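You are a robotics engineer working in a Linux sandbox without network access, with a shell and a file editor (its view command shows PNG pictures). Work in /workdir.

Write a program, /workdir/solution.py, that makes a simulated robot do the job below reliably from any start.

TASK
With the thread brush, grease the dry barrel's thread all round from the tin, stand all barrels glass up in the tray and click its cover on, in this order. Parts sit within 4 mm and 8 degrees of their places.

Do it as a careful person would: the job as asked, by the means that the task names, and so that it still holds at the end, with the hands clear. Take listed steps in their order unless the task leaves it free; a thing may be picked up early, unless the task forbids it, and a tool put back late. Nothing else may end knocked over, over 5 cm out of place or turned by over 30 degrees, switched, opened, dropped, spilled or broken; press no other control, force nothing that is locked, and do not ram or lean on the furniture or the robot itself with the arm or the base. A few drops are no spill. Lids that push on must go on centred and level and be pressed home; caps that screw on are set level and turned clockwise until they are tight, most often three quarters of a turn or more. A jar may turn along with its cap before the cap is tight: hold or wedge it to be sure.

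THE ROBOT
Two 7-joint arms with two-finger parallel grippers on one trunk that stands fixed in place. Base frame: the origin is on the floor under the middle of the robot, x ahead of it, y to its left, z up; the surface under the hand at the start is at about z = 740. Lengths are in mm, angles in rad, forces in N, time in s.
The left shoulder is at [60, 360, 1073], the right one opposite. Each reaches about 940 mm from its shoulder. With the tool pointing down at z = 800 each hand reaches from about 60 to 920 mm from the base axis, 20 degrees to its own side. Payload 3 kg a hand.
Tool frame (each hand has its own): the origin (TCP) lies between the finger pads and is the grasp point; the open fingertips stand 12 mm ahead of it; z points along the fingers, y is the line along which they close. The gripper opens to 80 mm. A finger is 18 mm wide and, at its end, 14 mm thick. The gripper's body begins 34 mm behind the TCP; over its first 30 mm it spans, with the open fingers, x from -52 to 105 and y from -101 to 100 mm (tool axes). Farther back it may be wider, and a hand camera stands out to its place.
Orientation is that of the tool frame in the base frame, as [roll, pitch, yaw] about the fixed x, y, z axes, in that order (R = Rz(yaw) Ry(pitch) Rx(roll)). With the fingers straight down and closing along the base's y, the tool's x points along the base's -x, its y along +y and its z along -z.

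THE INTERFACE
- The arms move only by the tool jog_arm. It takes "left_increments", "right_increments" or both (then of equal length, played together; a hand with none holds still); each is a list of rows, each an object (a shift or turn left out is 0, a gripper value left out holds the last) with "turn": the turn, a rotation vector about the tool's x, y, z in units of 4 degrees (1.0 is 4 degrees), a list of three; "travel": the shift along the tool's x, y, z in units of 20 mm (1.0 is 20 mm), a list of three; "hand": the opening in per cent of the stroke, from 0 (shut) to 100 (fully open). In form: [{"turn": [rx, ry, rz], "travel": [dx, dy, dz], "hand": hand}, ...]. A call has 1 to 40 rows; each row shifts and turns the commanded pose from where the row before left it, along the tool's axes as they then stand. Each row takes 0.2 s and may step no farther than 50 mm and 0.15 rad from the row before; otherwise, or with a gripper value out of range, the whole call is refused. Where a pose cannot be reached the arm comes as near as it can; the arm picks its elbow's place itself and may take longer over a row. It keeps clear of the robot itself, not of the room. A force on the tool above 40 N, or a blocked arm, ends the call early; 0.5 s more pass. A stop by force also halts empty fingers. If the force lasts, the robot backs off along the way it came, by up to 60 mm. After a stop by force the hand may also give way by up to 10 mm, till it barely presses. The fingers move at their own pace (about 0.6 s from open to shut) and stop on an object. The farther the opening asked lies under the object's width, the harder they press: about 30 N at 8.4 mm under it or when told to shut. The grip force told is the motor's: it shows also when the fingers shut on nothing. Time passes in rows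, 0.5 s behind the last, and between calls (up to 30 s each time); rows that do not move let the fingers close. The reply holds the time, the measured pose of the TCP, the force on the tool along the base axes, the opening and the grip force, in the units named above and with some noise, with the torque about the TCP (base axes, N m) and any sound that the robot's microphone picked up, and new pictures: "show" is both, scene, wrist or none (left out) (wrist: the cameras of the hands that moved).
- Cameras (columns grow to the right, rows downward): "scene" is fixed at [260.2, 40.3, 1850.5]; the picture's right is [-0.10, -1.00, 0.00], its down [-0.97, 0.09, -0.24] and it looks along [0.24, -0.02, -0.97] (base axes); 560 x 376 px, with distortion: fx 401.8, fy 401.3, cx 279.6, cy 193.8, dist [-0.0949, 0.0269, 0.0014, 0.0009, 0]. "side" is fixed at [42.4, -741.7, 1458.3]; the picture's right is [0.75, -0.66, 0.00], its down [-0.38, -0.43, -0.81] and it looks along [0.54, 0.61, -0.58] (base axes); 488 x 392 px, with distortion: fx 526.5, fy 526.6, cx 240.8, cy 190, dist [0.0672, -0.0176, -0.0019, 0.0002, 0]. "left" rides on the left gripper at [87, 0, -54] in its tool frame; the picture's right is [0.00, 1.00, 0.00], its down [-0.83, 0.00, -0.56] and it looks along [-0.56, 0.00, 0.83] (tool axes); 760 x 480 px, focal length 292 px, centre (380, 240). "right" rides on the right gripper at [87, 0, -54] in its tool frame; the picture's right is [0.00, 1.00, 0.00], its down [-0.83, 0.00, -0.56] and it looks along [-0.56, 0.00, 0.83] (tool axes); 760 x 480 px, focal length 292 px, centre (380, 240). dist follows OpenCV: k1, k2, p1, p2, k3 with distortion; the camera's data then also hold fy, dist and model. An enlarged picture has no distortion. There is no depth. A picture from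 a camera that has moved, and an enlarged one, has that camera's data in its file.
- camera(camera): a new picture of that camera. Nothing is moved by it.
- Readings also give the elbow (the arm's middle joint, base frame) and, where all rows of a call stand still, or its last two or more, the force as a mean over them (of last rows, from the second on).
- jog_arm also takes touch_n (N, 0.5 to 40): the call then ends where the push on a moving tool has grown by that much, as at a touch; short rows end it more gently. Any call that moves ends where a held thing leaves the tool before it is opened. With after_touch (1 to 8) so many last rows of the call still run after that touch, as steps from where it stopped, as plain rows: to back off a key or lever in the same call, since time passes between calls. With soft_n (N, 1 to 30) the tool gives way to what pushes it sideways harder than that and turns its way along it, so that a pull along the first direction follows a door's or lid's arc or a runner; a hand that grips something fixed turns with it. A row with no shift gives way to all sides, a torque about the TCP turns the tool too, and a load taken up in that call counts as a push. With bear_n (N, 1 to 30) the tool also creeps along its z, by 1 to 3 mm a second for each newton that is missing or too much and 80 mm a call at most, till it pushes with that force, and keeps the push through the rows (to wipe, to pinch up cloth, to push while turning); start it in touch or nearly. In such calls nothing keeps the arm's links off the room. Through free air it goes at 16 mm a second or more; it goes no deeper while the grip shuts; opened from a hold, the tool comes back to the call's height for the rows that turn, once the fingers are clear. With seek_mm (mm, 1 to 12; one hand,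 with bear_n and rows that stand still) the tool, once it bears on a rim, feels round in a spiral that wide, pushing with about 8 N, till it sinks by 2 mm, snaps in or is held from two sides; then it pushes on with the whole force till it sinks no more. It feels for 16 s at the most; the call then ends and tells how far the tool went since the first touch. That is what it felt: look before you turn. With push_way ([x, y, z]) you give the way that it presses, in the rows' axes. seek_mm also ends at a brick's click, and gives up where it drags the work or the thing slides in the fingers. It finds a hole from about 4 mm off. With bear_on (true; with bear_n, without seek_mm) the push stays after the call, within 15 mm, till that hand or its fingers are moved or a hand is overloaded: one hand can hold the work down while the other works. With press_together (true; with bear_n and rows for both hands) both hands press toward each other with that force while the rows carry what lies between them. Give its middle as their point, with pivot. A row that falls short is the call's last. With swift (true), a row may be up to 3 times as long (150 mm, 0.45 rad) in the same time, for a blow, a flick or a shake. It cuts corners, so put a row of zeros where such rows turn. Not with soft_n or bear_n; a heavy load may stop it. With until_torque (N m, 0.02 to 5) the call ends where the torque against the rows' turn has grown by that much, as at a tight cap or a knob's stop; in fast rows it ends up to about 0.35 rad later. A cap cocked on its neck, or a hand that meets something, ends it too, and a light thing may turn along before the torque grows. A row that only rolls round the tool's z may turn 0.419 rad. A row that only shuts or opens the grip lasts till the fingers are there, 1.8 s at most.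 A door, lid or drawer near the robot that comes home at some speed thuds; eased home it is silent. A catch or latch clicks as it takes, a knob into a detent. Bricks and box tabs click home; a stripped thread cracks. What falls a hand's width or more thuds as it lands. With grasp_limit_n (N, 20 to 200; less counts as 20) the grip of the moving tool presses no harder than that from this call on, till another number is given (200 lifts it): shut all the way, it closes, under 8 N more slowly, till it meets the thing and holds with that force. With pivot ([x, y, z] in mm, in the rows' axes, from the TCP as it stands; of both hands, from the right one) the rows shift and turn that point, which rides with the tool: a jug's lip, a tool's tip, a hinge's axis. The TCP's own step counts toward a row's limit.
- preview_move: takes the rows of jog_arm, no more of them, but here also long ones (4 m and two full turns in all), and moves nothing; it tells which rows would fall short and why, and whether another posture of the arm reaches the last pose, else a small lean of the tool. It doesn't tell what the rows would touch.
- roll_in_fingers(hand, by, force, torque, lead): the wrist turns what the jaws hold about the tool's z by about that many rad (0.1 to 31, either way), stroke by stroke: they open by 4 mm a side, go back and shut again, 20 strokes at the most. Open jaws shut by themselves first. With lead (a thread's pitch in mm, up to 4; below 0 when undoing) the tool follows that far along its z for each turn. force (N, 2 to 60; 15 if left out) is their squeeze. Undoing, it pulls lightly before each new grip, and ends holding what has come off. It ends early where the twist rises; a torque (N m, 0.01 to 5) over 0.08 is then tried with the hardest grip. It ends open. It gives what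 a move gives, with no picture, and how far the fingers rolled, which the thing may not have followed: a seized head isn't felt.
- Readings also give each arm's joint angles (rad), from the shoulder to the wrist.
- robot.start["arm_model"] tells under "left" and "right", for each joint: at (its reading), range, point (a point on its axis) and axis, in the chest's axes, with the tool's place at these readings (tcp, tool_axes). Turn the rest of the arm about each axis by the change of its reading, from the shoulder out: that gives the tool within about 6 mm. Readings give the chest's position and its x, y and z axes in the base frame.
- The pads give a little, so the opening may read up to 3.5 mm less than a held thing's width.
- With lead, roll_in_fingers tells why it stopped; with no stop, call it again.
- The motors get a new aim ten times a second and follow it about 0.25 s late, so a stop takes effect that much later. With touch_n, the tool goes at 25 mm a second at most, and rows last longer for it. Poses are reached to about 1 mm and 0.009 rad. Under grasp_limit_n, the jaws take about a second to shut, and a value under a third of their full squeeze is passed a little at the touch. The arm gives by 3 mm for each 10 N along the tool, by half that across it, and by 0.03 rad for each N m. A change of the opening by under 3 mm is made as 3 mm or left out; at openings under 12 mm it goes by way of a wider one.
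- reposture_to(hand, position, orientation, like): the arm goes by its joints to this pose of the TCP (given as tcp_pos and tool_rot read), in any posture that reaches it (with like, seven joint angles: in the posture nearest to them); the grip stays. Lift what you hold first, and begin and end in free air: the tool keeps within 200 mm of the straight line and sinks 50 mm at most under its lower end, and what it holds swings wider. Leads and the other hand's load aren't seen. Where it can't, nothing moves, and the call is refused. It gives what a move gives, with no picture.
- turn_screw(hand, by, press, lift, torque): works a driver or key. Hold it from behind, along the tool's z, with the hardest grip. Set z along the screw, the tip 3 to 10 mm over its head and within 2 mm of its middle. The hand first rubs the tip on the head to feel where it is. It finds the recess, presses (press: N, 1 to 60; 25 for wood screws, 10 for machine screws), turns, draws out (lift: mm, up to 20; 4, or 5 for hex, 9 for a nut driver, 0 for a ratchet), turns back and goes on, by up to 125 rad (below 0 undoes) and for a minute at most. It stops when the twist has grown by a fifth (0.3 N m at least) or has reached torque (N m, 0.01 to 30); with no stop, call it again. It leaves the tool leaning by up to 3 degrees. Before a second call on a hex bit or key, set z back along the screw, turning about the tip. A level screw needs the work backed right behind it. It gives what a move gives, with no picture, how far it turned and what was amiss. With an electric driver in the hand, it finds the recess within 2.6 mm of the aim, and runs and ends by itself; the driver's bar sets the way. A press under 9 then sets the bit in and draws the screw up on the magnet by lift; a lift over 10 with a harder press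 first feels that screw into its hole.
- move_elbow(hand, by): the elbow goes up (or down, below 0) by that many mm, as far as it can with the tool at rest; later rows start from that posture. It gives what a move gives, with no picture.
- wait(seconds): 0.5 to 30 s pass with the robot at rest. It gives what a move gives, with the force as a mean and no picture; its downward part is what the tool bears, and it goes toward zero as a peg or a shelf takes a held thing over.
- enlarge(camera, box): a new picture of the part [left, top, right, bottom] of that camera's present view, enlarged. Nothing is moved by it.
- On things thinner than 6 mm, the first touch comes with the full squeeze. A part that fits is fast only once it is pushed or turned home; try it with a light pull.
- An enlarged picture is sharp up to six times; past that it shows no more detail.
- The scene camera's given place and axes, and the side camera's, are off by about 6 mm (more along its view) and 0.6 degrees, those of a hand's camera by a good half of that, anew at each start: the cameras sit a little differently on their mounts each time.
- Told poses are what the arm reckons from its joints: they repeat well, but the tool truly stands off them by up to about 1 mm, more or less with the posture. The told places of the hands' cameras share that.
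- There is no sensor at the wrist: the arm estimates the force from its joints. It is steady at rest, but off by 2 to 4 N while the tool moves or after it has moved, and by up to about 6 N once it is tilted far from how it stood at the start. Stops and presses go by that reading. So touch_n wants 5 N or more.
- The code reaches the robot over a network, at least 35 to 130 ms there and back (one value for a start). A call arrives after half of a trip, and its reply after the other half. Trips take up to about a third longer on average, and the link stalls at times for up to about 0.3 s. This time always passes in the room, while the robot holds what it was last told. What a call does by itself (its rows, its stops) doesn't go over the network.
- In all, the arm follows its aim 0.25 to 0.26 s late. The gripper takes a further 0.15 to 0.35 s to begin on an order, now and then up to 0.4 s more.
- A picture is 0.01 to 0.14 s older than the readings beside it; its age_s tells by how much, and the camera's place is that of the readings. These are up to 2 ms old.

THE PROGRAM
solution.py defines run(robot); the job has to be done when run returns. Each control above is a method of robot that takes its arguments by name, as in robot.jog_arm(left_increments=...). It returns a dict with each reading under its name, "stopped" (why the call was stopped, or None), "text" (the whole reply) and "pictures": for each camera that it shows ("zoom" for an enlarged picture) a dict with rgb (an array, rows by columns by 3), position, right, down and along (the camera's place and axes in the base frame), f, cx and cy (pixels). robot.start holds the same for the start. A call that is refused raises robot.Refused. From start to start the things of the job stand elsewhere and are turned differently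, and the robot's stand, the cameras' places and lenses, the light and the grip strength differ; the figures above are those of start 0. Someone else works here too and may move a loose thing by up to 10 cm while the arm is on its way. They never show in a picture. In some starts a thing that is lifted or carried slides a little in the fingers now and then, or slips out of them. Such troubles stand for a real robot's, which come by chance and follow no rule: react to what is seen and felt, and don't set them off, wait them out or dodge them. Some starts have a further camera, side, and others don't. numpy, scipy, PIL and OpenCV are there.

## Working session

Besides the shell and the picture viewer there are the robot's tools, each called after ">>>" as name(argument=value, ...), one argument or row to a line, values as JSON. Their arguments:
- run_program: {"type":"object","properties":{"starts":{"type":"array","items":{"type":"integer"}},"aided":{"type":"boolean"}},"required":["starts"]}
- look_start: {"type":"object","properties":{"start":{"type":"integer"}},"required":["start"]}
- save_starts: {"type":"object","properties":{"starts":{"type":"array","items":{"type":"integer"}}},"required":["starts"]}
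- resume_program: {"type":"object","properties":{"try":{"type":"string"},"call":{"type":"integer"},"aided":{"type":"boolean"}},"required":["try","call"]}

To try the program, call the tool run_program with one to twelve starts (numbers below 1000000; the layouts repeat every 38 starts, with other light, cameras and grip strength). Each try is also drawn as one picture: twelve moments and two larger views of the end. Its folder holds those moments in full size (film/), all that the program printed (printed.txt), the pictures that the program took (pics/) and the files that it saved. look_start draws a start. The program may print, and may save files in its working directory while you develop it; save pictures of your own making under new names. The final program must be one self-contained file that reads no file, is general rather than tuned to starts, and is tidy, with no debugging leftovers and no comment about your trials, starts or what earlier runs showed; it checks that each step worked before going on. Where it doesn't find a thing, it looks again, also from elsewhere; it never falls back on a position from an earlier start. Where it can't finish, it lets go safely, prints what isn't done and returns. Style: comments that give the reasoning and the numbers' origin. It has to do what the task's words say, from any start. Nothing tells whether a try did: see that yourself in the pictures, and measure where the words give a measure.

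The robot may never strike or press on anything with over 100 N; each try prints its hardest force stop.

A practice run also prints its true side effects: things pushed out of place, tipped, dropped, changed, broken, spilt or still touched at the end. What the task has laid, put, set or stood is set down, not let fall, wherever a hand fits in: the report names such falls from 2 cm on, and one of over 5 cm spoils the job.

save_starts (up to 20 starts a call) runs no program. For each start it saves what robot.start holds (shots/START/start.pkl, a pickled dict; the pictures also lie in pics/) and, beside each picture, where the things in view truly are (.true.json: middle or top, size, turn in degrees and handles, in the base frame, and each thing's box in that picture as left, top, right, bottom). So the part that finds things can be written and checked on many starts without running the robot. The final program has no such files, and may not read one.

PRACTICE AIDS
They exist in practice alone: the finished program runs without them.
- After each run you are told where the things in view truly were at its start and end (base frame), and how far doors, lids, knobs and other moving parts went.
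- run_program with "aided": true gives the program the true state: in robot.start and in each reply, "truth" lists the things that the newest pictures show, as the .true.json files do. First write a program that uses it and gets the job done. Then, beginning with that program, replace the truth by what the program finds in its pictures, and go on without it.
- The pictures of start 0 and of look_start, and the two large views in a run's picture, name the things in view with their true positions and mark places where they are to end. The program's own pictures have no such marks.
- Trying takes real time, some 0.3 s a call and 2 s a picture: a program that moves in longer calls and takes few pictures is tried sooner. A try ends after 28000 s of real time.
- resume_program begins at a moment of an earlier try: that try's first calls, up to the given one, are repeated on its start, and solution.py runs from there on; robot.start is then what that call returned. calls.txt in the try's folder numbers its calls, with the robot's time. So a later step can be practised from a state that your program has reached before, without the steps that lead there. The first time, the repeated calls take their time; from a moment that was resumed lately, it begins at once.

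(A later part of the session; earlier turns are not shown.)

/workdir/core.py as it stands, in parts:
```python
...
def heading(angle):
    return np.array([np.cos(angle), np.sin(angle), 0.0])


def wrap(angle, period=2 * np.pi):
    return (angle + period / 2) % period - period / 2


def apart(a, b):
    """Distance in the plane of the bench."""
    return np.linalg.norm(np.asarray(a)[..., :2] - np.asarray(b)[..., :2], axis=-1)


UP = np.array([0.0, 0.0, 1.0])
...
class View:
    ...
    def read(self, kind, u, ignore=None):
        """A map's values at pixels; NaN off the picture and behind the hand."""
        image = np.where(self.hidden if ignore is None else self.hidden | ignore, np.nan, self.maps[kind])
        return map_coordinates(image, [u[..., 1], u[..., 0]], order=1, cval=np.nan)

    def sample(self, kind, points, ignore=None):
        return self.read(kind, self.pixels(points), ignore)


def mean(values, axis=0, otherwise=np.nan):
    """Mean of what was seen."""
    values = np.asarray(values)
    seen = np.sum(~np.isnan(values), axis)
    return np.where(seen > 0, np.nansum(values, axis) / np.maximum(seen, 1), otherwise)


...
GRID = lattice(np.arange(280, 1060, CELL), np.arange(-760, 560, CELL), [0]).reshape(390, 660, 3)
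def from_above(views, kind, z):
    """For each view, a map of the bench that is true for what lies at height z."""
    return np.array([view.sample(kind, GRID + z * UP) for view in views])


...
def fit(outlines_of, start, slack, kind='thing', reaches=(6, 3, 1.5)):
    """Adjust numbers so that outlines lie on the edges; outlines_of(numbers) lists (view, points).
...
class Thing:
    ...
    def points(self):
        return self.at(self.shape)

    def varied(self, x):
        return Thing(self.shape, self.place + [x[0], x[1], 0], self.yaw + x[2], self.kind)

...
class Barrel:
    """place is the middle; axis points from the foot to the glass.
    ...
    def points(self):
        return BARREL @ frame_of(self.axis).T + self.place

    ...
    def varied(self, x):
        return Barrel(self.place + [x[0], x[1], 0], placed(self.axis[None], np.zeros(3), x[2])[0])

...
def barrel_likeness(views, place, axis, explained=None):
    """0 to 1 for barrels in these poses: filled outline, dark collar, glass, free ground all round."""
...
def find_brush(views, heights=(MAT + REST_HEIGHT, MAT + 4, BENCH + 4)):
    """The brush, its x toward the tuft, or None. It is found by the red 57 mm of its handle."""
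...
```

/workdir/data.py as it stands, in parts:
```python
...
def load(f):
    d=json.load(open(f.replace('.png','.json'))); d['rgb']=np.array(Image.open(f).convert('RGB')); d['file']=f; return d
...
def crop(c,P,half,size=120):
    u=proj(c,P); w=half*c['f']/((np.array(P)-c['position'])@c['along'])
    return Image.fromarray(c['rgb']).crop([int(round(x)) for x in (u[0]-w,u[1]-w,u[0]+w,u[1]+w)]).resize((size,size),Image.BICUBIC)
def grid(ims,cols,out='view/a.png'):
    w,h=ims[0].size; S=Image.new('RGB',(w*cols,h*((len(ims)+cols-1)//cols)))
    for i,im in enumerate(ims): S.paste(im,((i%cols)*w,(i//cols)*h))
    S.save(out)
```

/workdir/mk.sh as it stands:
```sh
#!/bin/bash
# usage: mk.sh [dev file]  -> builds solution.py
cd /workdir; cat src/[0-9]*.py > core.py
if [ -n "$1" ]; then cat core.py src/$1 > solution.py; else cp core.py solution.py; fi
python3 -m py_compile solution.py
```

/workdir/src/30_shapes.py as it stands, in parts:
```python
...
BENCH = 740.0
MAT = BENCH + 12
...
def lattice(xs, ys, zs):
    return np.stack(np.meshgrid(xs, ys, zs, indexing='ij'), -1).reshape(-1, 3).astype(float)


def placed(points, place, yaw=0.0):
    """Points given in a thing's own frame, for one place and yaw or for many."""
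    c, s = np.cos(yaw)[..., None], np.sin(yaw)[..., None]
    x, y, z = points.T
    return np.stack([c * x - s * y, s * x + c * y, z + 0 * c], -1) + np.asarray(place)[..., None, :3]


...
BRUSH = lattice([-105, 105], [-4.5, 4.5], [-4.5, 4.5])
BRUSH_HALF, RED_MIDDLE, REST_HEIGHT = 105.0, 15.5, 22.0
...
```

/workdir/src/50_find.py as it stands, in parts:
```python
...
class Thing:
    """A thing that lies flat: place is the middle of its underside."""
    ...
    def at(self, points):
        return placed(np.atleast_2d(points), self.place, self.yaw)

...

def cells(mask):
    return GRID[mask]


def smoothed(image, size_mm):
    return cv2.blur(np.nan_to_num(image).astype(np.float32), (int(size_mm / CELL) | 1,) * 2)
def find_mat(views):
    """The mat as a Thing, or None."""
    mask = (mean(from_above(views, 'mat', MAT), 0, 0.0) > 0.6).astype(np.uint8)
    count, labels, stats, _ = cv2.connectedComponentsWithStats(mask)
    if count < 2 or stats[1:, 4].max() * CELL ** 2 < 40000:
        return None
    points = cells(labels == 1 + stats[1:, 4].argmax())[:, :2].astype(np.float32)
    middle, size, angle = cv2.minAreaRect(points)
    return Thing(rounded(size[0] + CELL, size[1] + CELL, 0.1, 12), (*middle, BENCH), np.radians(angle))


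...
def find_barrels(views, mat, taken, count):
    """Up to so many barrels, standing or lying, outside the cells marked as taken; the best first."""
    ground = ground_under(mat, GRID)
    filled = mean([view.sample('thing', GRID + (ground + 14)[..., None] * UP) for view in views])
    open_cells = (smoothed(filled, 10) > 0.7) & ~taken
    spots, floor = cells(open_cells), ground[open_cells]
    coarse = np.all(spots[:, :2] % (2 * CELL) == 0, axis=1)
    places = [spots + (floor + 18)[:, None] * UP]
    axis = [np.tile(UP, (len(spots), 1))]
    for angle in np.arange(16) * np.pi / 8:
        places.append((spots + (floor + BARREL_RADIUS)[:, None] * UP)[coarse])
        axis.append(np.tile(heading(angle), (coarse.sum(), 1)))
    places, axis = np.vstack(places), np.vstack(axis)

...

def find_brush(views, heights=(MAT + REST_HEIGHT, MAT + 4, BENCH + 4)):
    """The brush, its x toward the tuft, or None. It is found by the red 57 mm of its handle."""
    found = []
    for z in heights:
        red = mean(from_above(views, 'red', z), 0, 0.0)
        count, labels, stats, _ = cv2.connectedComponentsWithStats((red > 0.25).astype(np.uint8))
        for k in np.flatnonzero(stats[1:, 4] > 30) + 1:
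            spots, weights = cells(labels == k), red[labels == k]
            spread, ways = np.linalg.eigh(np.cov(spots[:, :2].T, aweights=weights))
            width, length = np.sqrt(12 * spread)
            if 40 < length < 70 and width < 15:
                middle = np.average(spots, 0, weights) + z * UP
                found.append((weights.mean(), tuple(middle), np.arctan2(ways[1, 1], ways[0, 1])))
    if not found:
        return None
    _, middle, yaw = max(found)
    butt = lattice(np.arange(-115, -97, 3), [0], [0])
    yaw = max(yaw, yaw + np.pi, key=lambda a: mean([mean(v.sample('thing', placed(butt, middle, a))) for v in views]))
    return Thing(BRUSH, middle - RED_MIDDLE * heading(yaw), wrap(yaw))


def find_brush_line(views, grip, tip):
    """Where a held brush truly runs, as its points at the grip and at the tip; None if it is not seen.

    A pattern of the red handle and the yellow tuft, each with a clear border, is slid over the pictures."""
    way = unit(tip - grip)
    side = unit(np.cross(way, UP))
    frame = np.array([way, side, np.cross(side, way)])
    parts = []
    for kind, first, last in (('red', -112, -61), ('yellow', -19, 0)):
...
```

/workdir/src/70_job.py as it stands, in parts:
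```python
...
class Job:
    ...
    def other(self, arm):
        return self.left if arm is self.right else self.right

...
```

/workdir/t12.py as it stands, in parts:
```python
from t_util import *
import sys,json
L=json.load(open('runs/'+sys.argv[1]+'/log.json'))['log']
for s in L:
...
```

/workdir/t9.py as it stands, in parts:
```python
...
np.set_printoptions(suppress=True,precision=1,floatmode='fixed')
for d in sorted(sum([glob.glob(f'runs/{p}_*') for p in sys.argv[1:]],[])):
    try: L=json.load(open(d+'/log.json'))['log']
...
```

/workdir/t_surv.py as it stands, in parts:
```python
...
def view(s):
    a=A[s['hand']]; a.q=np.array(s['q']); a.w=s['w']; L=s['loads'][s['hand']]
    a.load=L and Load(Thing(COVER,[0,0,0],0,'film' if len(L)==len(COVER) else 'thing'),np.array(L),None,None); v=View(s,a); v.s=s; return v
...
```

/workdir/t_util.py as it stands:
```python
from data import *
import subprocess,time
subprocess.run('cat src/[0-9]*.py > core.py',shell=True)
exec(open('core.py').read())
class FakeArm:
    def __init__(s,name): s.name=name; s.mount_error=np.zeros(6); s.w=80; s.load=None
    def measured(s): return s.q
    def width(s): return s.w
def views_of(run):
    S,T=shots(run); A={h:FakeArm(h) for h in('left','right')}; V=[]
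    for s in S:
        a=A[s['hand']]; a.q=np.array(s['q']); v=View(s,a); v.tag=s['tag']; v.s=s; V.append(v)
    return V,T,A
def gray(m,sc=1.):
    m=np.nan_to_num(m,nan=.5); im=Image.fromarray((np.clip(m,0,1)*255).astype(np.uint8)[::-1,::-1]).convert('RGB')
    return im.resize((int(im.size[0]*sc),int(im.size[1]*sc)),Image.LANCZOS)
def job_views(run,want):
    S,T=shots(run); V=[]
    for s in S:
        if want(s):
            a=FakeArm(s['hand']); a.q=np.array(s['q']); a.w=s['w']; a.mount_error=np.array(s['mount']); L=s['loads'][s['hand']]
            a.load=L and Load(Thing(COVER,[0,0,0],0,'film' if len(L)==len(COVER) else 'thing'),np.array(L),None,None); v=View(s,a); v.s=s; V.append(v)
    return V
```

>>> run_program(
  starts=[78],
  aided=true,
)

```text
start 78: the program ran to its end; ended at 863 s after 354 calls; force stops 0; side effects: none; picture: runs/044_start78/film.png
truly, at the start (base frame, mm): thread brush middle [520.0, -95.0, 774.0], turned 90.0 degrees; dry barrel middle [738.0, 274.0, 770.0], turned 45.0 degrees; small blister tray middle [680.0, -12.0, 763.0], turned 90.0 degrees; finished barrel middle [526.0, 41.0, 770.0], turned 21.0 degrees; finished barrel middle [599.0, 70.0, 770.0], turned 144.0 degrees; finished barrel middle [552.0, 234.0, 770.0], turned -85.0 degrees; finished barrel middle [658.0, 253.0, 770.0], turned 98.0 degrees; finished barrel middle [588.0, 20.0, 770.0], turned -8.0 degrees; finished barrel middle [777.0, 45.0, 770.0], turned 16.0 degrees; finished barrel middle [770.0, -182.0, 770.0], turned -95.0 degrees; small clear cover middle [589.0, -409.0, 762.0], turned 107.0 degrees; lot hole plate middle [675.0, 165.0, 754.0], turned -94.0 degrees; grease tin middle [640.0, -167.0, 762.0], turned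 -106.0 degrees
truly, at the end (base frame, mm): thread brush middle [520.0, -95.0, 774.0], turned 90.0 degrees; dry barrel middle [561.0, 180.0, 770.0], turned 104.0 degrees; small blister tray middle [680.0, -12.0, 763.0], turned 90.0 degrees; finished barrel middle [526.0, 41.0, 770.0], turned 21.0 degrees; finished barrel middle [599.0, 70.0, 770.0], turned 144.0 degrees; finished barrel middle [552.0, 234.0, 770.0], turned -85.0 degrees; finished barrel middle [658.0, 253.0, 770.0], turned 98.0 degrees; finished barrel middle [588.0, 20.0, 770.0], turned -8.0 degrees; finished barrel middle [777.0, 45.0, 770.0], turned 16.0 degrees; finished barrel middle [770.0, -182.0, 770.0], turned -95.0 degrees; small clear cover middle [589.0, -409.0, 762.0], turned 107.0 degrees
```

```bash
cd /workdir && cat runs/044_start78/out.txt | cut -c1-200 | grep -v held
```

```text
plan 23 t 42 grease 0 left 0.1 [737.8, 273.8, 787.0, -0.7, 0.0] [534.0, 168.0, 860.0, 0.0, 0.0]
  # 31 grease>take_brush>travel None ['right hand out of reach, approached as far as the arm can: row 21 (row 21: joint 7 at its end (1 is at the shoulder); short by 15.0 mm and 0.105 rad)']
Starting over from a fresh look: the right arm did not get there (out of reach)
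   lower -0.3 [-1.2  1.8  0.4]
plan 62 t 141 grease 0 left 0.1 [737.8, 273.3, 787.0, -0.7, 0.0] [534.0, 168.0, 860.0, 0.0, 0.0]
Starting over from a fresh look: the brush is not where it was
   lower 0.6 [-2.1 -0.9  5.3]
plan 103 t 238 grease 0 left 0.1 [738.0, 273.2, 787.0, -0.7, 0.0] [534.0, 168.0, 860.0, 0.0, 0.0]
  # 111 grease>take_brush>travel None ['right hand out of reach, approached as far as the arm can: row 21 (row 21: joint 7 at its end (1 is at the shoulder); short by 15.0 mm and 0.105 rad)']
Starting over from a fresh look: the right arm did not get there (out of reach)
   lower -0.1 [-2.   0.3  3.3]
plan 143 t 338 grease 0 left 0.1 [738.5, 272.9, 787.0, -0.7, 0.0] [536.0, 170.0, 860.0, 0.0, 0.0]
Starting over from a fresh look: the brush is not where it was
  # 157 clear_hands>put_back>lower>lower stopped in row 10 (left hand): the force on the tool changed by as much as was asked; the commanded pose now lies on the row's line, as far along as the tool g
   lower 1.2 [-1.2  0.3  0.1]
plan 183 t 434 grease 0 left 0.1 [738.9, 272.8, 787.0, -0.7, 0.0] [534.0, 168.0, 860.0, 0.0, 0.0]
Starting over from a fresh look: the brush is not where it was
   lower 0.2 [-1.9  1.8  4. ]
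plan 224 t 532 grease 0 left 0.1 [739.2, 271.6, 787.0, -0.7, 0.0] [534.0, 168.0, 860.0, 0.0, 0.0]
  # 232 grease>take_brush>travel None ['right hand out of reach, approached as far as the arm can: row 21 (row 21: joint 7 at its end (1 is at the shoulder); short by 15.0 mm and 0.105 rad)']
Starting over from a fresh look: the right arm did not get there (out of reach)
  # 238 clear_hands>put_back>lower>lower stopped in row 10 (left hand): the force on the tool changed by as much as was asked; the commanded pose now lies on the row's line, as far along as the tool g
   lower 3.0 [-0.6  2.9  1.4]
plan 263 t 630 grease 0 left 0.1 [738.7, 271.7, 787.0, -0.7, 0.0] [534.0, 168.0, 860.0, 0.0, 0.0]
  # 271 grease>take_brush>travel None ['right hand out of reach, approached as far as the arm can: row 21 (row 21: joint 7 at its end (1 is at the shoulder); short by 15.0 mm and 0.105 rad)']
Starting over from a fresh look: the right arm did not get there (out of reach)
   lower -0.2 [-2.8  0.3  4.4]
plan 303 t 729 grease 0 left 0.1 [740.5, 270.9, 787.0, -0.7, 0.0] [534.0, 168.0, 860.0, 0.0, 0.0]
  # 311 grease>take_brush>travel None ['right hand out of reach, approached as far as the arm can: row 16 (row 16: joint 3, 7 at its end (1 is at the shoulder); short by 21.0 mm and 0.14 rad)']
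Starting over from a fresh look: the right arm did not get there (out of reach)
   lower 0.2 [-1.9  1.2  1.4]
plan 342 t 824 grease 0 left 0.1 [740.0, 270.7, 787.0, -0.7, 0.0] [534.0, 168.0, 860.0, 0.0, 0.0]
Not done: greasing the dry barrel, standing all barrels in the tray, clicking the cover on
```

View /workdir/runs/044_start78/film.png

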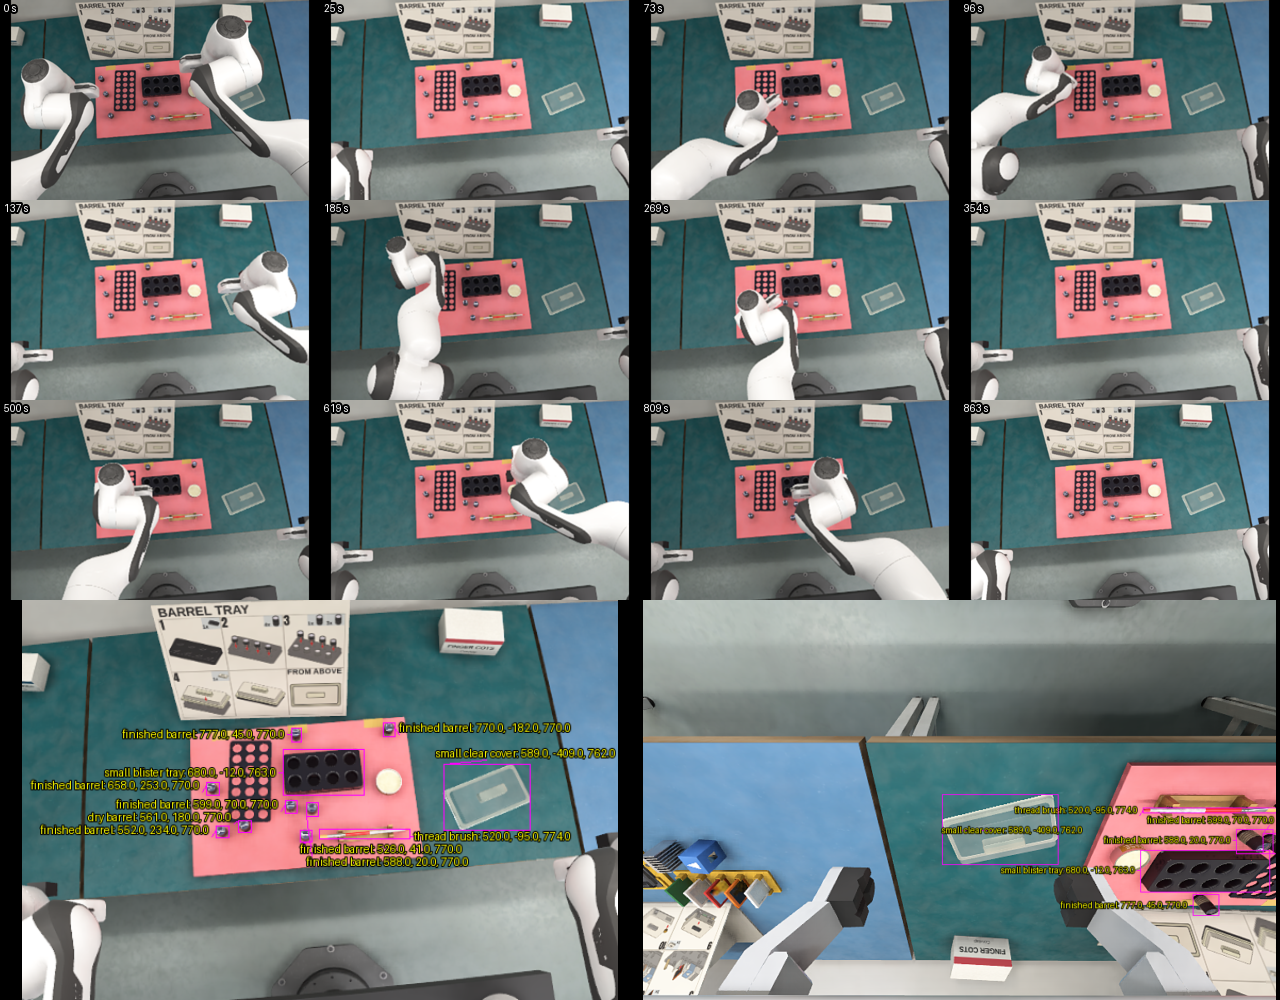

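```bash
cd /workdir && cat surv.sh; cat > t13.py <<'EOF'
from t_util import *
import sys
from multiprocessing import Pool
def one(run):
    out=[]
    try: V=job_views(run,lambda s:s['tag']=='survey' or s['tag'].endswith('take_brush'))
    except Exception as e: return run,repr(e)
    sv=[v for v in V if v.s['tag']=='survey']; tb=[v for v in V if v.s['tag']!='survey']
    sets=[sv[i:i+8] for i in range(0,min(len(sv),24)-7,8)]+[[v] for v in tb[:2]]
    for W in sets:
        T=[t for v in W for t in v.s['truth'] if t['name']=='thread brush']
        if not T: continue
        for v in W: v.arm.mount_error=np.array(V[-1].s['mount']) if V[-1].s['hand']==v.s['hand'] else v.arm.mount_error
        b=find_brush(W) if len(W)>1 else find_brush(W,[T[-1]['centre'][2]])
        out.append('None' if b is None else '%d:%.0f/%.0f%s'%(len(W),apart(b.place,T[-1]['centre']),np.degrees(wrap(b.yaw-np.radians(T[-1]['yaw']))),getattr(b,'margin','')))
    return run,out
runs=sorted(r for p in sys.argv[1:] for r in glob.glob(f'runs/{p}_*') if os.path.exists(r+'/log.json'))
with Pool(4) as P:
    for r,o in P.imap(one,runs): print(r[5:],o)
EOF
sed -i 's/^import sys$/import sys,os/' t13.py; nproc; python3 t13.py 044
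```

```text
#!/bin/bash
cd /workdir; cat src/[0-9]*.py > core.py; rm -f /tmp/surv_*.json
for p in "$@"; do ls -d runs/${p}_*; done | OMP_NUM_THREADS=1 OPENBLAS_NUM_THREADS=1 xargs -P $(nproc) -n1 python3 t_surv.py
python3 - <<'P'
import json,glob,numpy as np
np.set_printoptions(suppress=True,precision=2)
R=[r for f in sorted(glob.glob('/tmp/surv_*.json')) for r in json.load(open(f))]
for k in sorted({r[1] for r in R}):
    X=[r for r in R if r[1]==k]
    if k=='fail': print('FAIL',[(x[0],x[2],x[3] if isinstance(x[3],str) else '') for x in X])
    elif k=='count': print('count',len(X),[x for x in X if x[3]!=8])
    else:
        v=np.array([x[3] for x in X]); w=X[np.abs(v).max(1).argmax()]
        print(k,len(v),'rms',np.sqrt((v**2).mean(0)),'max',np.abs(v).max(0),'min',v.min(0) if k in('dry','glassmin') else '',w[0],w[2])
P
2
044_start78 ['8:31/180', '8:2/-0', '8:32/180', '1:32/180', '1:31/-180']
```

```bash
cd /workdir && python3 - <<'EOF'
p='src/50_find.py'; s=open(p).read()
old=s[s.index("    butt = lattice(np.arange(-115, -97, 3), [0], [0])"):s.index("def find_brush_line")]
new='''
    def stands_out(kind, first, last, yaw):
        strips = [placed(lattice(np.arange(first, last, 3), [y], [0]), middle, yaw) for y in (-9, 0, 9)]
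        left, on, right = (mean(np.ravel([view.sample(kind, strip) for view in views]), 0, 0.0) for strip in strips)
        return on - (left + right) / 2
    # Counted from the red part, the white handle lies on one side and the yellow tuft on the other.
    S=[(round(stands_out('pale', -110, -35, a),2),round(stands_out('yellow', 73, 88, a),2)) for a in (yaw,yaw+np.pi)]
    yaw = max(yaw, yaw + np.pi, key=lambda a: stands_out('pale', -110, -90, a) + stands_out('yellow', 73, 88, a))
    b= Thing(BRUSH, middle - RED_MIDDLE * heading(yaw), wrap(yaw))
    b.margin=[[float(round(stands_out(*k,a),1)) for k in (('pale',-110,-90),('yellow',73,88))] for a in (yaw,yaw+np.pi)]
    return b


'''
s=s.replace(old,new)
open(p,'w').write(s)
EOF
sed -i 's/Pool(4)/Pool(2)/' t13.py; OMP_NUM_THREADS=1 python3 t13.py 044 043 041 038 037 031 022 023 | sed 's/, /,/g'
```

```text
022_start42 ['8:3/0[[0.7,0.8],[0.0,-0.7]]','8:2/0[[0.8,1.0],[0.0,-0.9]]','8:2/-0[[0.9,1.0],[0.0,-0.9]]','1:2/-0[[1.0,1.0],[0.0,-0.9]]']
023_start42 ['8:5/-0[[0.7,0.8],[0.0,-0.7]]','8:3/0[[0.8,1.0],[0.0,-0.9]]','8:3/-0[[1.0,1.0],[0.0,-0.9]]','1:2/-0[[1.0,1.0],[0.0,-0.9]]','1:2/0[[1.0,1.0],[0.0,-0.9]]']
031_start105 ['8:4/-0[[0.8,0.9],[0.0,-0.7]]','1:0/0[[0.8,1.0],[0.0,-0.8]]']
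031_start111 ['8:2/1[[0.3,0.9],[0.0,-0.7]]','8:0/0[[1.0,0.9],[0.0,-0.8]]','8:1/-0[[1.0,0.9],[0.0,-0.9]]','1:0/1[[1.0,1.0],[0.0,-0.9]]']
031_start42 ['8:3/-0[[0.7,0.8],[0.0,-0.7]]','8:1/-0[[0.9,1.0],[0.0,-0.9]]','8:3/0[[0.8,1.0],[0.0,-0.9]]','1:1/-0[[1.0,1.0],[0.0,-0.9]]','1:2/0[[1.0,1.0],[0.0,-0.9]]']
031_start76 ['8:3/1[[0.2,0.4],[0.1,-0.3]]','8:2/-0[[0.9,0.6],[-0.0,-0.9]]','1:1/1[[1.0,1.0],[0.0,-0.8]]']
031_start82 ['8:1/-1[[0.9,0.8],[0.0,-0.7]]','8:2/-0[[0.9,0.9],[0.0,-0.7]]','8:1/0[[0.8,1.0],[0.0,-0.7]]','1:1/0[[1.0,1.0],[0.0,-0.8]]']
031_start85 ['8:3/-2[[0.3,0.7],[0.0,-0.4]]','8:2/1[[0.8,1.0],[0.0,-0.7]]','1:1/0[[1.0,1.0],[0.0,-0.8]]']
031_start90 ['8:1/-0[[0.8,0.8],[0.0,-0.8]]','8:1/0[[0.9,1.0],[0.0,-0.9]]','8:1/0[[0.8,1.0],[0.0,-0.8]]','1:1/0[[1.0,1.0],[0.0,-0.9]]','1:1/-0[[1.0,1.0],[0.0,-0.9]]']
031_start91 ['8:2/-0[[0.5,0.9],[-0.0,-0.6]]','8:0/-1[[0.6,0.8],[0.0,-0.6]]','8:1/-0[[0.6,0.9],[0.0,-0.6]]','1:1/-0[[1.0,1.0],[0.0,-0.9]]']
031_start92 ['None','8:2/-1[[0.8,0.7],[-0.0,-0.8]]','8:2/-0[[0.7,0.8],[0.0,-0.7]]','1:2/-0[[1.0,1.0],[0.0,-0.9]]']
031_start93 ['8:2/-0[[0.5,0.9],[0.0,-0.6]]','8:2/0[[0.7,0.8],[0.0,-0.8]]','1:1/0[[1.0,1.0],[0.0,-0.9]]']
031_start96 ['8:2/-1[[0.6,0.8],[0.0,-0.5]]','8:2/-0[[0.9,0.9],[0.0,-0.8]]','1:1/0[[1.0,1.0],[0.0,-0.8]]']
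031_start98 ['8:5/1[[0.3,0.7],[-0.0,-0.4]]','8:2/0[[0.9,1.0],[0.0,-0.9]]','8:2/-0[[1.0,0.7],[-0.0,-0.9]]','1:1/-0[[1.0,1.0],[0.0,-0.9]]','1:2/-0[[1.0,1.0],[0.0,-1.0]]']
037_start38 ['8:2/0[[0.9,0.9],[0.0,-0.9]]','8:1/0[[0.7,0.9],[0.0,-0.8]]','8:0/1[[0.4,0.9],[0.0,-0.7]]']
037_start47 ['8:1/0[[0.7,0.9],[0.0,-0.7]]','8:1/-0[[0.7,1.0],[0.0,-0.7]]','8:1/-0[[0.9,0.9],[0.0,-0.7]]']
037_start53 ['8:0/1[[0.7,0.8],[0.0,-0.7]]','8:1/0[[0.8,1.0],[0.0,-0.8]]','8:1/0[[0.8,1.0],[0.0,-0.8]]']
038_start128 ['8:3/-0[[0.2,0.5],[0.0,-0.4]]','8:555/-1[[0.0,0.0],[-0.2,0.0]]','8:3/0[[0.2,0.4],[0.0,-0.4]]','1:57/-0[[1.0,1.0],[0.0,-0.9]]','1:58/-1[[1.0,1.0],[0.0,-0.9]]']
041_start77 ['8:2/1[[0.5,0.8],[0.0,-0.5]]','8:1/0[[0.9,0.8],[0.0,-0.9]]','8:1/1[[0.6,0.8],[0.0,-0.7]]','1:2/0[[1.0,1.0],[0.0,-0.8]]','1:1/1[[1.0,1.0],[0.0,-0.8]]']
043_start128 ['8:1/-0[[0.8,1.0],[0.0,-0.9]]','8:1/0[[0.7,0.6],[0.0,-0.9]]','1:1/-0[[1.0,1.0],[0.0,-0.9]]']
043_start77 ['8:2/1[[0.3,0.7],[0.0,-0.4]]','1:1/0[[1.0,1.0],[0.0,-0.9]]']
043_start90 ['8:1/-0[[0.8,0.8],[0.0,-0.8]]','1:0/1[[1.0,1.0],[0.0,-0.8]]']
043_start93 ['8:1/0[[0.5,0.8],[0.0,-0.6]]','8:2/-0[[0.9,0.7],[0.0,-0.9]]','1:1/-0[[1.0,1.0],[0.0,-0.9]]']
044_start78 ['8:1/-0[[0.7,0.8],[0.1,-0.7]]','8:2/-0[[0.9,1.0],[-0.0,-0.9]]','8:2/-0[[0.9,0.9],[0.0,-0.9]]','1:1/-0[[1.0,1.0],[0.0,-0.9]]','1:1/0[[1.0,1.0],[0.0,-0.8]]']
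```

```bash
cd /workdir && cat data.py | head -40; ls runs/038_start128/pics | wc -l; python3 -c "
import json
L=json.load(open('runs/038_start128/log.json'))['log']; print(len(L))
for s in L:
    if s['tag'].endswith('take_brush') or s['tag']=='survey' and s['hand']=='right': print(s['n'],s['tag'],[t['centre'] for t in s['truth'] if 'brush' in t['name']],end='; ')
"; grep -v "held\|contact\|tuft\|inplace\|lower" runs/038_start128/out.txt | cut -c1-110 | head -30; ls runs/038_start128/pics | sed -n '1,12p;50,70p' | tr '\n' ' '
```

```text
import json,glob,numpy as np
from PIL import Image
np.set_printoptions(suppress=True,precision=2,linewidth=170)
def load(f):
    d=json.load(open(f.replace('.png','.json'))); d['rgb']=np.array(Image.open(f).convert('RGB')); d['file']=f; return d
def runs(): return sorted(glob.glob('runs/017_start*')+glob.glob('runs/018_start*'))
def shots(run):
    L=json.load(open(run+'/log.json')); fs=[f for f in sorted(glob.glob(run+'/pics/*.png')) if '/000_' not in f]
    out=[]
    for l in L['log']:
        for f in fs:
            if np.allclose(json.load(open(f.replace('.png','.json')))['position'],l['pos'],atol=.06): fs.remove(f); d=load(f); d.update(l); out.append(d); break
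    return out,L['things']
def proj(c,P):
    d=np.array(P,float)-c['position']; z=d@c['along']
    return np.stack([c['cx']+c['f']*(d@c['right'])/z, c['cy']+c['f']*(d@c['down'])/z],-1)
def crop(c,P,half,size=120):
    u=proj(c,P); w=half*c['f']/((np.array(P)-c['position'])@c['along'])
    return Image.fromarray(c['rgb']).crop([int(round(x)) for x in (u[0]-w,u[1]-w,u[0]+w,u[1]+w)]).resize((size,size),Image.BICUBIC)
def grid(ims,cols,out='view/a.png'):
    w,h=ims[0].size; S=Image.new('RGB',(w*cols,h*((len(ims)+cols-1)//cols)))
    for i,im in enumerate(ims): S.paste(im,((i%cols)*w,(i//cols)*h))
    S.save(out)
368
180
15 survey [[570.0, -45.0, 774.0]]; 17 survey [[570.0, -45.0, 774.0]]; 19 survey [[570.0, -45.0, 774.0]]; 21 survey [[570.0, -45.0, 774.0]]; 44 grease>take_brush [[570.0, -45.0, 774.0]]; 152 survey [[569.0, -47.0, 774.0]]; 154 survey [[569.0, -47.0, 774.0]]; 156 survey [[569.0, -47.0, 774.0]]; 158 survey [[569.0, -47.0, 774.0]]; 169 grease>take_brush [[569.0, -47.0, 774.0]]; 202 survey [[569.0, -47.0, 774.0]]; 204 survey [[569.0, -47.0, 774.0]]; 206 survey [[569.0, -47.0, 774.0]]; 208 survey [[569.0, -47.0, 774.0]]; 220 grease>take_brush [[569.0, -47.0, 774.0]]; 293 survey [[569.0, -46.0, 774.0]]; 295 survey [[569.0, -46.0, 774.0]]; 297 survey [[569.0, -46.0, 774.0]]; 299 survey [[569.0, -46.0, 774.0]]; 311 grease>take_brush [[569.0, -46.0, 774.0]]; 377 survey [[569.0, -45.0, 774.0]]; 379 survey [[569.0, -45.0, 774.0]]; 381 survey [[569.0, -45.0, 774.0]]; 383 survey [[569.0, -45.0, 774.0]]; 604 survey [[569.0, -45.0, 774.0]]; 606 survey [[569.0, -45.0, 774.0]]; 608 survey [[569.0, -45.0, 774.0]]; 610 survey [[569.0, -45.0, 774.0]]; 624 survey [[569.0, -45.0, 774.0]]; 626 survey [[569.0, -45.0, 774.0]]; 628 survey [[569.0, -45.0, 774.0]]; 630 survey [[569.0,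 -45.0, 774.0]]; 643 survey [[569.0, -45.0, 774.0]]; 645 survey [[569.0, -45.0, 774.0]]; 647 survey [[569.0, -45.0, 774.0]]; 649 survey [[569.0, -45.0, 774.0]]; 662 survey [[569.0, -45.0, 774.0]]; 664 survey [[569.0, -45.0, 774.0]]; 666 survey [[569.0, -45.0, 774.0]]; 668 survey [[569.0, -45.0, 774.0]]; 682 survey [[569.0, -45.0, 774.0]]; 684 survey [[569.0, -45.0, 774.0]]; 686 survey [[569.0, -45.0, 774.0]]; 688 survey [[569.0, -45.0, 774.0]]; 702 survey [[569.0, -45.0, 774.0]]; 704 survey [[569.0, -45.0, 774.0]]; 706 survey [[569.0, -45.0, 774.0]]; 708 survey [[569.0, -45.0, 774.0]]; 721 survey [[569.0, -45.0, 774.0]]; 723 survey [[569.0, -45.0, 774.0]]; 725 survey [[569.0, -45.0, 774.0]]; 727 survey [[569.0, -45.0, 774.0]]; 740 survey [[569.0, -45.0, 774.0]]; 742 survey [[569.0, -45.0, 774.0]]; 744 survey [[569.0, -45.0, 774.0]]; 746 survey [[569.0, -45.0, 774.0]]; 760 survey [[569.0, -45.0, 774.0]]; 762 survey [[569.0, -45.0, 774.0]]; 764 survey [[569.0, -45.0, 774.0]]; 766 survey [[569.0, -45.0, 774.0]];    elbow right [ -57.  -370.1 1378.2]
   elbow left [ -54.9  366.9 1379. ]
   elbow left [ -15.   261.9 1375. ]
   elbow right [ -49.  -343.9 1380.9]
plan 23 t 45 grease 0 left 3.3 [782.4, 3.4, 788.4, -0.6, 0.2] [649.8, 50.7, 788.4, -1.3, 0.2]
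plan 35 t 87 grease 0 left 0.1 [650.0, 50.0, 787.0, -1.0, 0.0] [544.0, 186.0, 860.0, 0.0, 0.0]
   cream 0.5752052995893691
   cream 0.8140411906772189
   cream 0.8163612683614095
   coat -0.1137763425279215
Starting over from a fresh look: the thread is not greased all round
   elbow right [ -30.  -293.1 1380. ]
   elbow left [  -6.2  239.1 1369. ]
   elbow left [ -90.   533.9 1305. ]
   elbow up [ -81.1  457.1 1351. ] [ 0.02  -0.4    0.37  -0.     0.002 -0.001] t: 331.2
left_tcp_pos: [379.6, 478.9, 1020.3]
left_tool_rot: [-3.141, 0.004, -3.14]
left_wrist_force: [0.1, -0.6, 0.2]
left_moment: [-0.01, -0.01, 0.01]
left_gripper_width: 80.0
left_finger_force: 0.1
   elbow right [  -9.9 -254.1 1373.9]
plan 160 t 350 grease 0 left 0.1 [649.7, 49.1, 787.0, -1.0, 0.0] [544.0, 184.0, 860.0, 0.0, 0.0]
   elbow right [ -89.1 -542.  1300. ]
   elbow up [ -80.1 -463.9 1349.1] [ 0.85   0.08   0.19   0.001 -0.     0.001] t: 420.8
left_tcp_pos: [543.8, 184.2, 860.1]
left_tool_rot: [3.14, 0.0, 0.194]
left_wrist_force: [-0.3, -1.1, 1.4]
left_moment: [0.17, -0.05, 0.01]
left_gripper_width: 0.0
000_left.json 000_left.png 000_right.json 000_right.png 000_scene.json 000_scene.png 000_side.json 000_side.png 007_left.json 007_left.png 010_left.json 010_left.png 154_zoom.png 156_zoom.json 156_zoom.png 159_zoom.json 159_zoom.png 161_zoom.json 161_zoom.png 173_left.json 173_left.png 176_left.json 176_left.png 178_left.json 178_left.png 180_left.json 180_left.png 185_right.json 185_right.png 187_right.json 187_right.png 189_right.json 189_right.png 
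```

```bash
cd /workdir && python3 - <<'EOF'
p='src/50_find.py'; s=open(p).read()
old=s[s.index("def find_brush(views"):s.index("def find_brush_line")]
new='''def brush_likeness(views, brush):
    """0 to 2: how well the white butt and the yellow tuft stand out from what lies beside them."""
    total = 0.0
    for kind, first, last in (('pale', -95, -75), ('yellow', 88, 103)):
        strips = [brush.at(lattice(np.arange(first, last, 3), [y], [0])) for y in (-9, 0, 9)]
        left, on, right = (mean(np.ravel([view.sample(kind, strip) for view in views]), 0, 0.0) for strip in strips)
        total += on - (left + right) / 2
    return total


def find_brush(views, heights=(MAT + REST_HEIGHT, MAT + 4, BENCH + 4)):
    """The brush, its x toward the tuft, or None. It is found by the red 57 mm of its handle."""
    found = []
    for z in heights:
        red = mean(from_above(views, 'red', z), 0, 0.0)
        count, labels, stats, _ = cv2.connectedComponentsWithStats((red > 0.25).astype(np.uint8))
        for k in np.flatnonzero(stats[1:, 4] > 30) + 1:
            spots, weights = GRID[labels == k], red[labels == k]
            spread, ways = np.linalg.eigh(np.cov(spots[:, :2].T, aweights=weights))
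            width, length = np.sqrt(12 * spread)
            middle = np.average(spots, 0, weights) + z * UP
            for yaw in np.arctan2(ways[1, 1], ways[0, 1]) + np.array([0, np.pi]):
                brush = Thing(BRUSH, middle - RED_MIDDLE * heading(yaw), wrap(yaw))
                if 40 < length < 70 and width < 15 and (likeness := brush_likeness(views, brush)) > 0.25:
                    # Only at the true height do the views agree, so there the red is fullest.
                    found.append((weights.mean() + 0.01 * likeness, brush))
    return max(found, key=lambda entry: entry[0])[1] if found else None


'''
s=s.replace(old,new)
s=s.replace('''def cells(mask):
    return GRID[mask]


''','').replace("cells(labels == 1 + stats[1:, 4].argmax())","GRID[labels == 1 + stats[1:, 4].argmax()]").replace("cells(open_cells)","GRID[open_cells]")
open(p,'w').write(s)
EOF
grep -n "cells(" src/[0-9]*.py; OMP_NUM_THREADS=1 python3 t13.py 044 043 041 031 022 023 | sed 's/, /,/g'; ./mk.sh dev_log.py
```

```text
022_start42 ['8:3/0','8:2/0','8:2/-0','1:2/-0']
023_start42 ['8:5/-0','8:3/0','8:3/-0','1:2/-0','1:2/0']
031_start105 ['8:4/-0','1:0/0']
031_start111 ['8:2/1','8:0/0','8:1/-0','1:0/1']
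031_start42 ['8:3/-0','8:1/-0','8:3/0','1:1/-0','1:2/0']
031_start76 ['8:3/1','8:2/-0','1:1/1']
031_start82 ['8:1/-1','8:2/-0','8:1/0','1:1/0']
031_start85 ['8:3/-2','8:2/1','1:1/0']
031_start90 ['8:1/-0','8:1/0','8:1/0','1:1/0','1:1/-0']
031_start91 ['8:2/-0','8:0/-1','8:1/-0','1:1/-0']
031_start92 ['None','8:2/-1','8:2/-0','1:2/-0']
031_start93 ['8:2/-0','8:2/0','1:1/0']
031_start96 ['8:2/-1','8:2/-0','1:1/0']
031_start98 ['8:5/1','8:2/0','8:2/-0','1:1/-0','1:2/-0']
041_start77 ['8:2/1','8:1/0','8:1/1','1:2/0','1:1/1']
043_start128 ['8:1/-0','8:1/0','1:1/-0']
043_start77 ['8:2/1','1:1/0']
043_start90 ['8:1/-0','1:0/1']
043_start93 ['8:1/0','8:2/-0','1:1/-0']
044_start78 ['8:1/-0','8:2/-0','8:2/-0','1:1/-0','1:1/0']
```

>>> run_program(
  starts=[78],
  aided=true,
)

```text
start 78: the program ran to its end; ended at 1265 s after 597 calls; force stops 0; side effects: none; picture: runs/045_start78/film.png
truly, at the start (base frame, mm): thread brush middle [520.0, -95.0, 774.0], turned 90.0 degrees; dry barrel middle [738.0, 274.0, 770.0], turned 45.0 degrees; small blister tray middle [680.0, -12.0, 763.0], turned 90.0 degrees; finished barrel middle [526.0, 41.0, 770.0], turned 21.0 degrees; finished barrel middle [599.0, 70.0, 770.0], turned 144.0 degrees; finished barrel middle [552.0, 234.0, 770.0], turned -85.0 degrees; finished barrel middle [658.0, 253.0, 770.0], turned 98.0 degrees; finished barrel middle [588.0, 20.0, 770.0], turned -8.0 degrees; finished barrel middle [777.0, 45.0, 770.0], turned 16.0 degrees; finished barrel middle [770.0, -182.0, 770.0], turned -95.0 degrees; small clear cover middle [589.0, -409.0, 762.0], turned 107.0 degrees; lot hole plate middle [675.0, 165.0, 754.0], turned -94.0 degrees; grease tin middle [640.0, -167.0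, 762.0], turned -106.0 degrees
truly, at the end (base frame, mm): thread brush middle [521.0, -96.0, 774.0], turned 90.0 degrees; finished barrel middle [658.0, 55.0, 774.0], turned -106.0 degrees; small blister tray middle [681.0, -12.0, 763.0], turned 90.0 degrees; finished barrel middle [705.0, 56.0, 774.0], turned 17.0 degrees; finished barrel middle [659.0, 10.0, 774.0], turned 135.0 degrees; finished barrel middle [703.0, -33.0, 774.0], turned -109.0 degrees; finished barrel middle [659.0, -36.0, 774.0], turned 56.0 degrees; finished barrel middle [705.0, -80.0, 774.0], turned 17.0 degrees; finished barrel middle [658.0, -80.0, 774.0], turned 11.0 degrees; dry barrel middle [704.0, 10.0, 774.0], turned -72.0 degrees; small clear cover middle [681.0, -12.0, 790.0], turned 90.0 degrees
```

```bash
cd /workdir && python3 rep.py 045; grep tuft runs/045_*/out.txt | tr '\n' ' '
```

```text
== 045_start78 cream [0.57, 0.82, 0.81, 0.81, 0.81, 0.81, 0.81] coat [0.91] tuft 0.75 low 0.2 0.3 0.4 1.8 0.6 0.0 -0.8 0.1 3.3 -0.1 -0.1
    ['touch -0.2 [ 0.6 -0.1  0.5]', 'pressed True [ 1.4  0.1 -0.7] [-2.2 -0.9  3.7]'] inplace 1.0 1.7
   held 43 thread br [ 2.  -0.6  3.2] tilt 27
  # 52 grease>stroke>roll_to stopped in row 7 (left hand): the held thing left the tool[]
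Starting over from a fresh look: the left arm did not get there (stopped in row 7 (left hand): the held thing left the tool; the commanded pose is now the measured one)
  # 100 grease>measure_brush>roll_to stopped in row 11 (left hand): the held thing left the tool[]
Starting over from a fresh look: the left arm did not get there (stopped in row 11 (left hand): the held thing left the tool; the commanded pose is now the measured one)
Starting over from a fresh look: a barrel is not where it was
  # 363 seat_next>deliver>travel stopped in row 9 (left hand): the held thing left the tool[]
Starting over from a fresh look: the left arm did not get there (stopped in row 9 (left hand): the held thing left the tool; the commanded pose is now the measured one)
Starting over from a fresh look: a barrel is not where it was
Starting over from a fresh look: a barrel is not where it was
Starting over from a fresh look: a barrel is not where it was
Starting over from a fresh look: a barrel is not where it was
   held 499 finished  [-0.5 -0.4  3.9] tilt 0
  # 511 seat_next>take_barrel>take stopped in row 5 (right hand): the held thing left the tool[]
Starting over from a fresh look: the right arm did not get there (stopped in row 5 (right hand): the held thing left the tool; the commanded pose is now the measured one)
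   held 589 small cle [-1.7 -0.9 -9.6] tilt 0
The job is done.
   tuft [  0.3   2.5 -11.9  -0.7] 0.81    tuft [-0.4 -1.5 -0.7  0.3] 0.75    tuft [-0.8  1.1 -1.5  0. ] 0.77    tuft [ 0.2  0.3 -1.3  0.2] 0.76    tuft [ 0.5  0.1 -3.1  0.4] 0.77    tuft [1.6 0.3 0.3 0.2] 0.77    tuft [ 0.7 -1.   1.1  0.1] 0.76 
```

```bash
cd /workdir && grep "^plan\|Starting" runs/045_start78/out.txt | cut -c1-130; cat > t14.py <<'EOF'
import json,sys,numpy as np
L=json.load(open('runs/'+sys.argv[1]+'/log.json'))['log']
known=[]
for s in L:
    for t in s['truth']:
        if t['centre'][2]<800 and not any(k[0]==t['name'] and np.linalg.norm(np.subtract(k[1],t['centre']))<4 for k in known):
            known.append((t['name'],t['centre']))
            if s['n']>22 and not(t['centre'][2]==774 and 'barrel' in t['name']): print(s['n'],s['tag'],t['name'],t['centre'],'tilt',t['tilt'])
EOF
python3 t14.py 045_start78
```

```text
plan 23 t 43 grease 0 left 0.1 [737.7, 273.8, 787.0, -0.7, 0.0] [532.0, 136.0, 860.0, 0.0, 0.0]
Starting over from a fresh look: the left arm did not get there (stopped in row 7 (left hand): the held thing left the tool; the c
plan 83 t 174 grease 0 left 0.2 [532.7, 135.1, 787.0, -1.0, 0.0] [536.0, 186.0, 860.0, 0.0, 0.0]
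Starting over from a fresh look: the left arm did not get there (stopped in row 11 (left hand): the held thing left the tool; the 
plan 134 t 297 grease 0 left 0.3 [536.9, 186.9, 787.0, -1.3, 0.0] [532.0, 136.0, 860.0, 0.0, 0.0]
plan 256 t 548 grease 0 left 0.4 [536.8, 187.1, 787.0, -1.3, 0.0] [703.1, 9.8, 791.0, -1.0, 0.0]
plan 266 t 570 seat_next 0 right 0.5 [527.6, 40.4, 787.0, 1.2, 0.0] [703.3, -34.8, 791.0, 1.0, 0.0]
Starting over from a fresh look: a barrel is not where it was
plan 292 t 621 seat_next 0 right 0.5 [553.3, 233.4, 787.0, 1.4, 0.0] [703.4, -33.0, 791.0, 1.0, 0.0]
plan 308 t 668 seat_next 0 left 0.5 [563.0, 92.3, 787.0, -0.9, 0.0] [703.1, 56.0, 791.0, -1.0, 0.0]
plan 325 t 698 seat_next 0 right 0.5 [589.3, 20.1, 787.0, 0.6, 0.0] [703.6, -78.9, 791.0, 1.1, 0.0]
plan 342 t 729 seat_next 0 left 0.5 [600.7, 70.2, 787.0, -0.4, 0.0] [658.1, 10.2, 791.0, -0.5, 0.0]
plan 356 t 752 seat_next 0 left 0.6 [658.9, 252.3, 787.0, -0.7, 0.0] [658.6, -35.1, 791.0, -0.7, 0.0]
Starting over from a fresh look: the left arm did not get there (stopped in row 9 (left hand): the held thing left the tool; the c
plan 388 t 812 seat_next 0 left 1.3 [658.7, 94.7, 789.4, -1.6, 0.3] [656.6, -80.3, 793.4, 0.1, 0.3]
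Starting over from a fresh look: a barrel is not where it was
plan 413 t 871 seat_next 0 left 1.3 [658.5, 94.9, 789.4, -1.6, 0.3] [656.6, -80.5, 793.4, 0.1, 0.3]
Starting over from a fresh look: a barrel is not where it was
plan 439 t 931 seat_next 0 left 1.3 [658.7, 94.8, 789.4, -1.6, 0.3] [656.6, -80.5, 793.4, 0.1, 0.3]
Starting over from a fresh look: a barrel is not where it was
plan 465 t 989 seat_next 0 left 1.3 [658.3, 94.7, 789.4, -1.6, 0.3] [656.6, -80.3, 793.4, 0.1, 0.3]
Starting over from a fresh look: a barrel is not where it was
plan 491 t 1048 seat_next 0 right 1.2 [658.4, 94.1, 788.4, 1.6, -0.2] [658.6, -35.0, 792.4, 0.8, -0.2]
plan 505 t 1081 seat_next 0 right 0.6 [770.2, -182.3, 787.0, 0.8, 0.0] [657.5, 54.5, 791.0, 0.8, 0.0]
Starting over from a fresh look: the right arm did not get there (stopped in row 5 (right hand): the held thing left the tool; the
plan 536 t 1138 seat_next 0 right 0.6 [775.5, -190.4, 787.0, 0.8, 0.0] [658.2, 54.7, 791.0, 0.8, 0.0]
plan 552 t 1176 seat_next 0 left 0.8 [777.4, 45.3, 787.0, -0.6, 0.0] [658.0, -80.4, 791.0, -0.8, 0.0]
plan 569 t 1207 close_tray 0 right 1.0 [590.4, -408.4, 784.8, 1.9, 0.2] [680.3, -13.3, 812.3, 1.6, 0.2]
plan 582 t 1234 close_tray 0 right 1.0 [589.4, -409.6, 784.8, 1.9, 0.2] [680.3, -13.5, 812.3, 1.6, 0.2]
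65 survey dry barrel [532.0, 135.0, 770.0] tilt 0
115 survey dry barrel [536.0, 187.0, 770.0] tilt 0
244 grease>coat_is_whole finished barrel [561.0, 92.0, 770.0] tilt 0
369 survey finished barrel [658.0, 93.0, 770.0] tilt 0
507 seat_next>take_barrel sealed finger cot pack [1025.0, -430.0, 775.0] tilt 0
517 survey finished barrel [774.0, -191.0, 770.0] tilt 0
```

```bash
cd /workdir && cat > t15.py <<'EOF'
from t_util import *
import sys
V=job_views('runs/'+sys.argv[1],lambda s:s['tag'].endswith('take_barrel'))
ims=[]
for v in V:
    T=[t for t in v.s['truth'] if 'barrel' in t['name']]; t=min(T,key=lambda t:apart(t['centre'],v.q))
    if t['tilt']>5: continue
    b=Barrel(np.array(t['centre'])+[.5,1.5,0],UP)
    x,conf=fit(lambda x:[(v,b.varied(x).points())],[0,0,0],[5,5,.2],'dim')
    print(v.s['n'],t['centre'],x.round(1),round(conf,2),barrel_likeness([v],b.place,UP).round(2),barrel_likeness([v],b.varied(x).place,UP).round(2))
    ims.append(crop(v.s,t['centre'],50,200))
grid(ims,6)
EOF
python3 t15.py 045_start78
```

```text
25 [738.0, 274.0, 770.0] [-0.  -0.9  0. ] 0.96 0.94 0.98
85 [532.0, 135.0, 770.0] [-0.9 -1.1  0. ] 0.95 0.89 0.98
136 [536.0, 187.0, 770.0] [ 0.2 -1.1  0. ] 0.97 0.95 0.99
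268 [561.0, 92.0, 770.0] [ 0.5 -2.8  0. ] 0.8 0.96 0.99
294 [552.0, 234.0, 770.0] [-0.2 -3.   0. ] 0.96 0.99 0.97
310 [561.0, 92.0, 770.0] [ 0.  -1.4  0. ] 0.82 0.92 0.98
327 [588.0, 20.0, 770.0] [ 0.4 -1.7  0. ] 0.99 0.89 0.99
344 [599.0, 70.0, 770.0] [ 0.9 -2.2  0. ] 0.71 0.87 0.98
358 [658.0, 253.0, 770.0] [ 0.8 -1.5  0. ] 0.89 0.89 0.99
390 [658.0, 93.0, 770.0] [0.5 0.9 0. ] 0.23 0.27 0.28
415 [658.0, 93.0, 770.0] [ 0.5 -1.6  0. ] 0.24 0.25 0.23
441 [658.0, 93.0, 770.0] [ 0.4 -1.4  0. ] 0.25 0.25 0.24
467 [658.0, 93.0, 770.0] [ 0.1 -1.6  0. ] 0.22 0.27 0.26
493 [658.0, 93.0, 770.0] [-1.1 -3.7  0. ] 0.5 0.91 0.99
507 [770.0, -182.0, 770.0] [-1.2 -2.4  0. ] 1.0 0.96 0.97
538 [774.0, -191.0, 770.0] [-0.  -1.8  0. ] 0.87 0.87 0.97
554 [777.0, 45.0, 770.0] [-0.9 -1.5  0. ] 0.9 0.78 0.96
```

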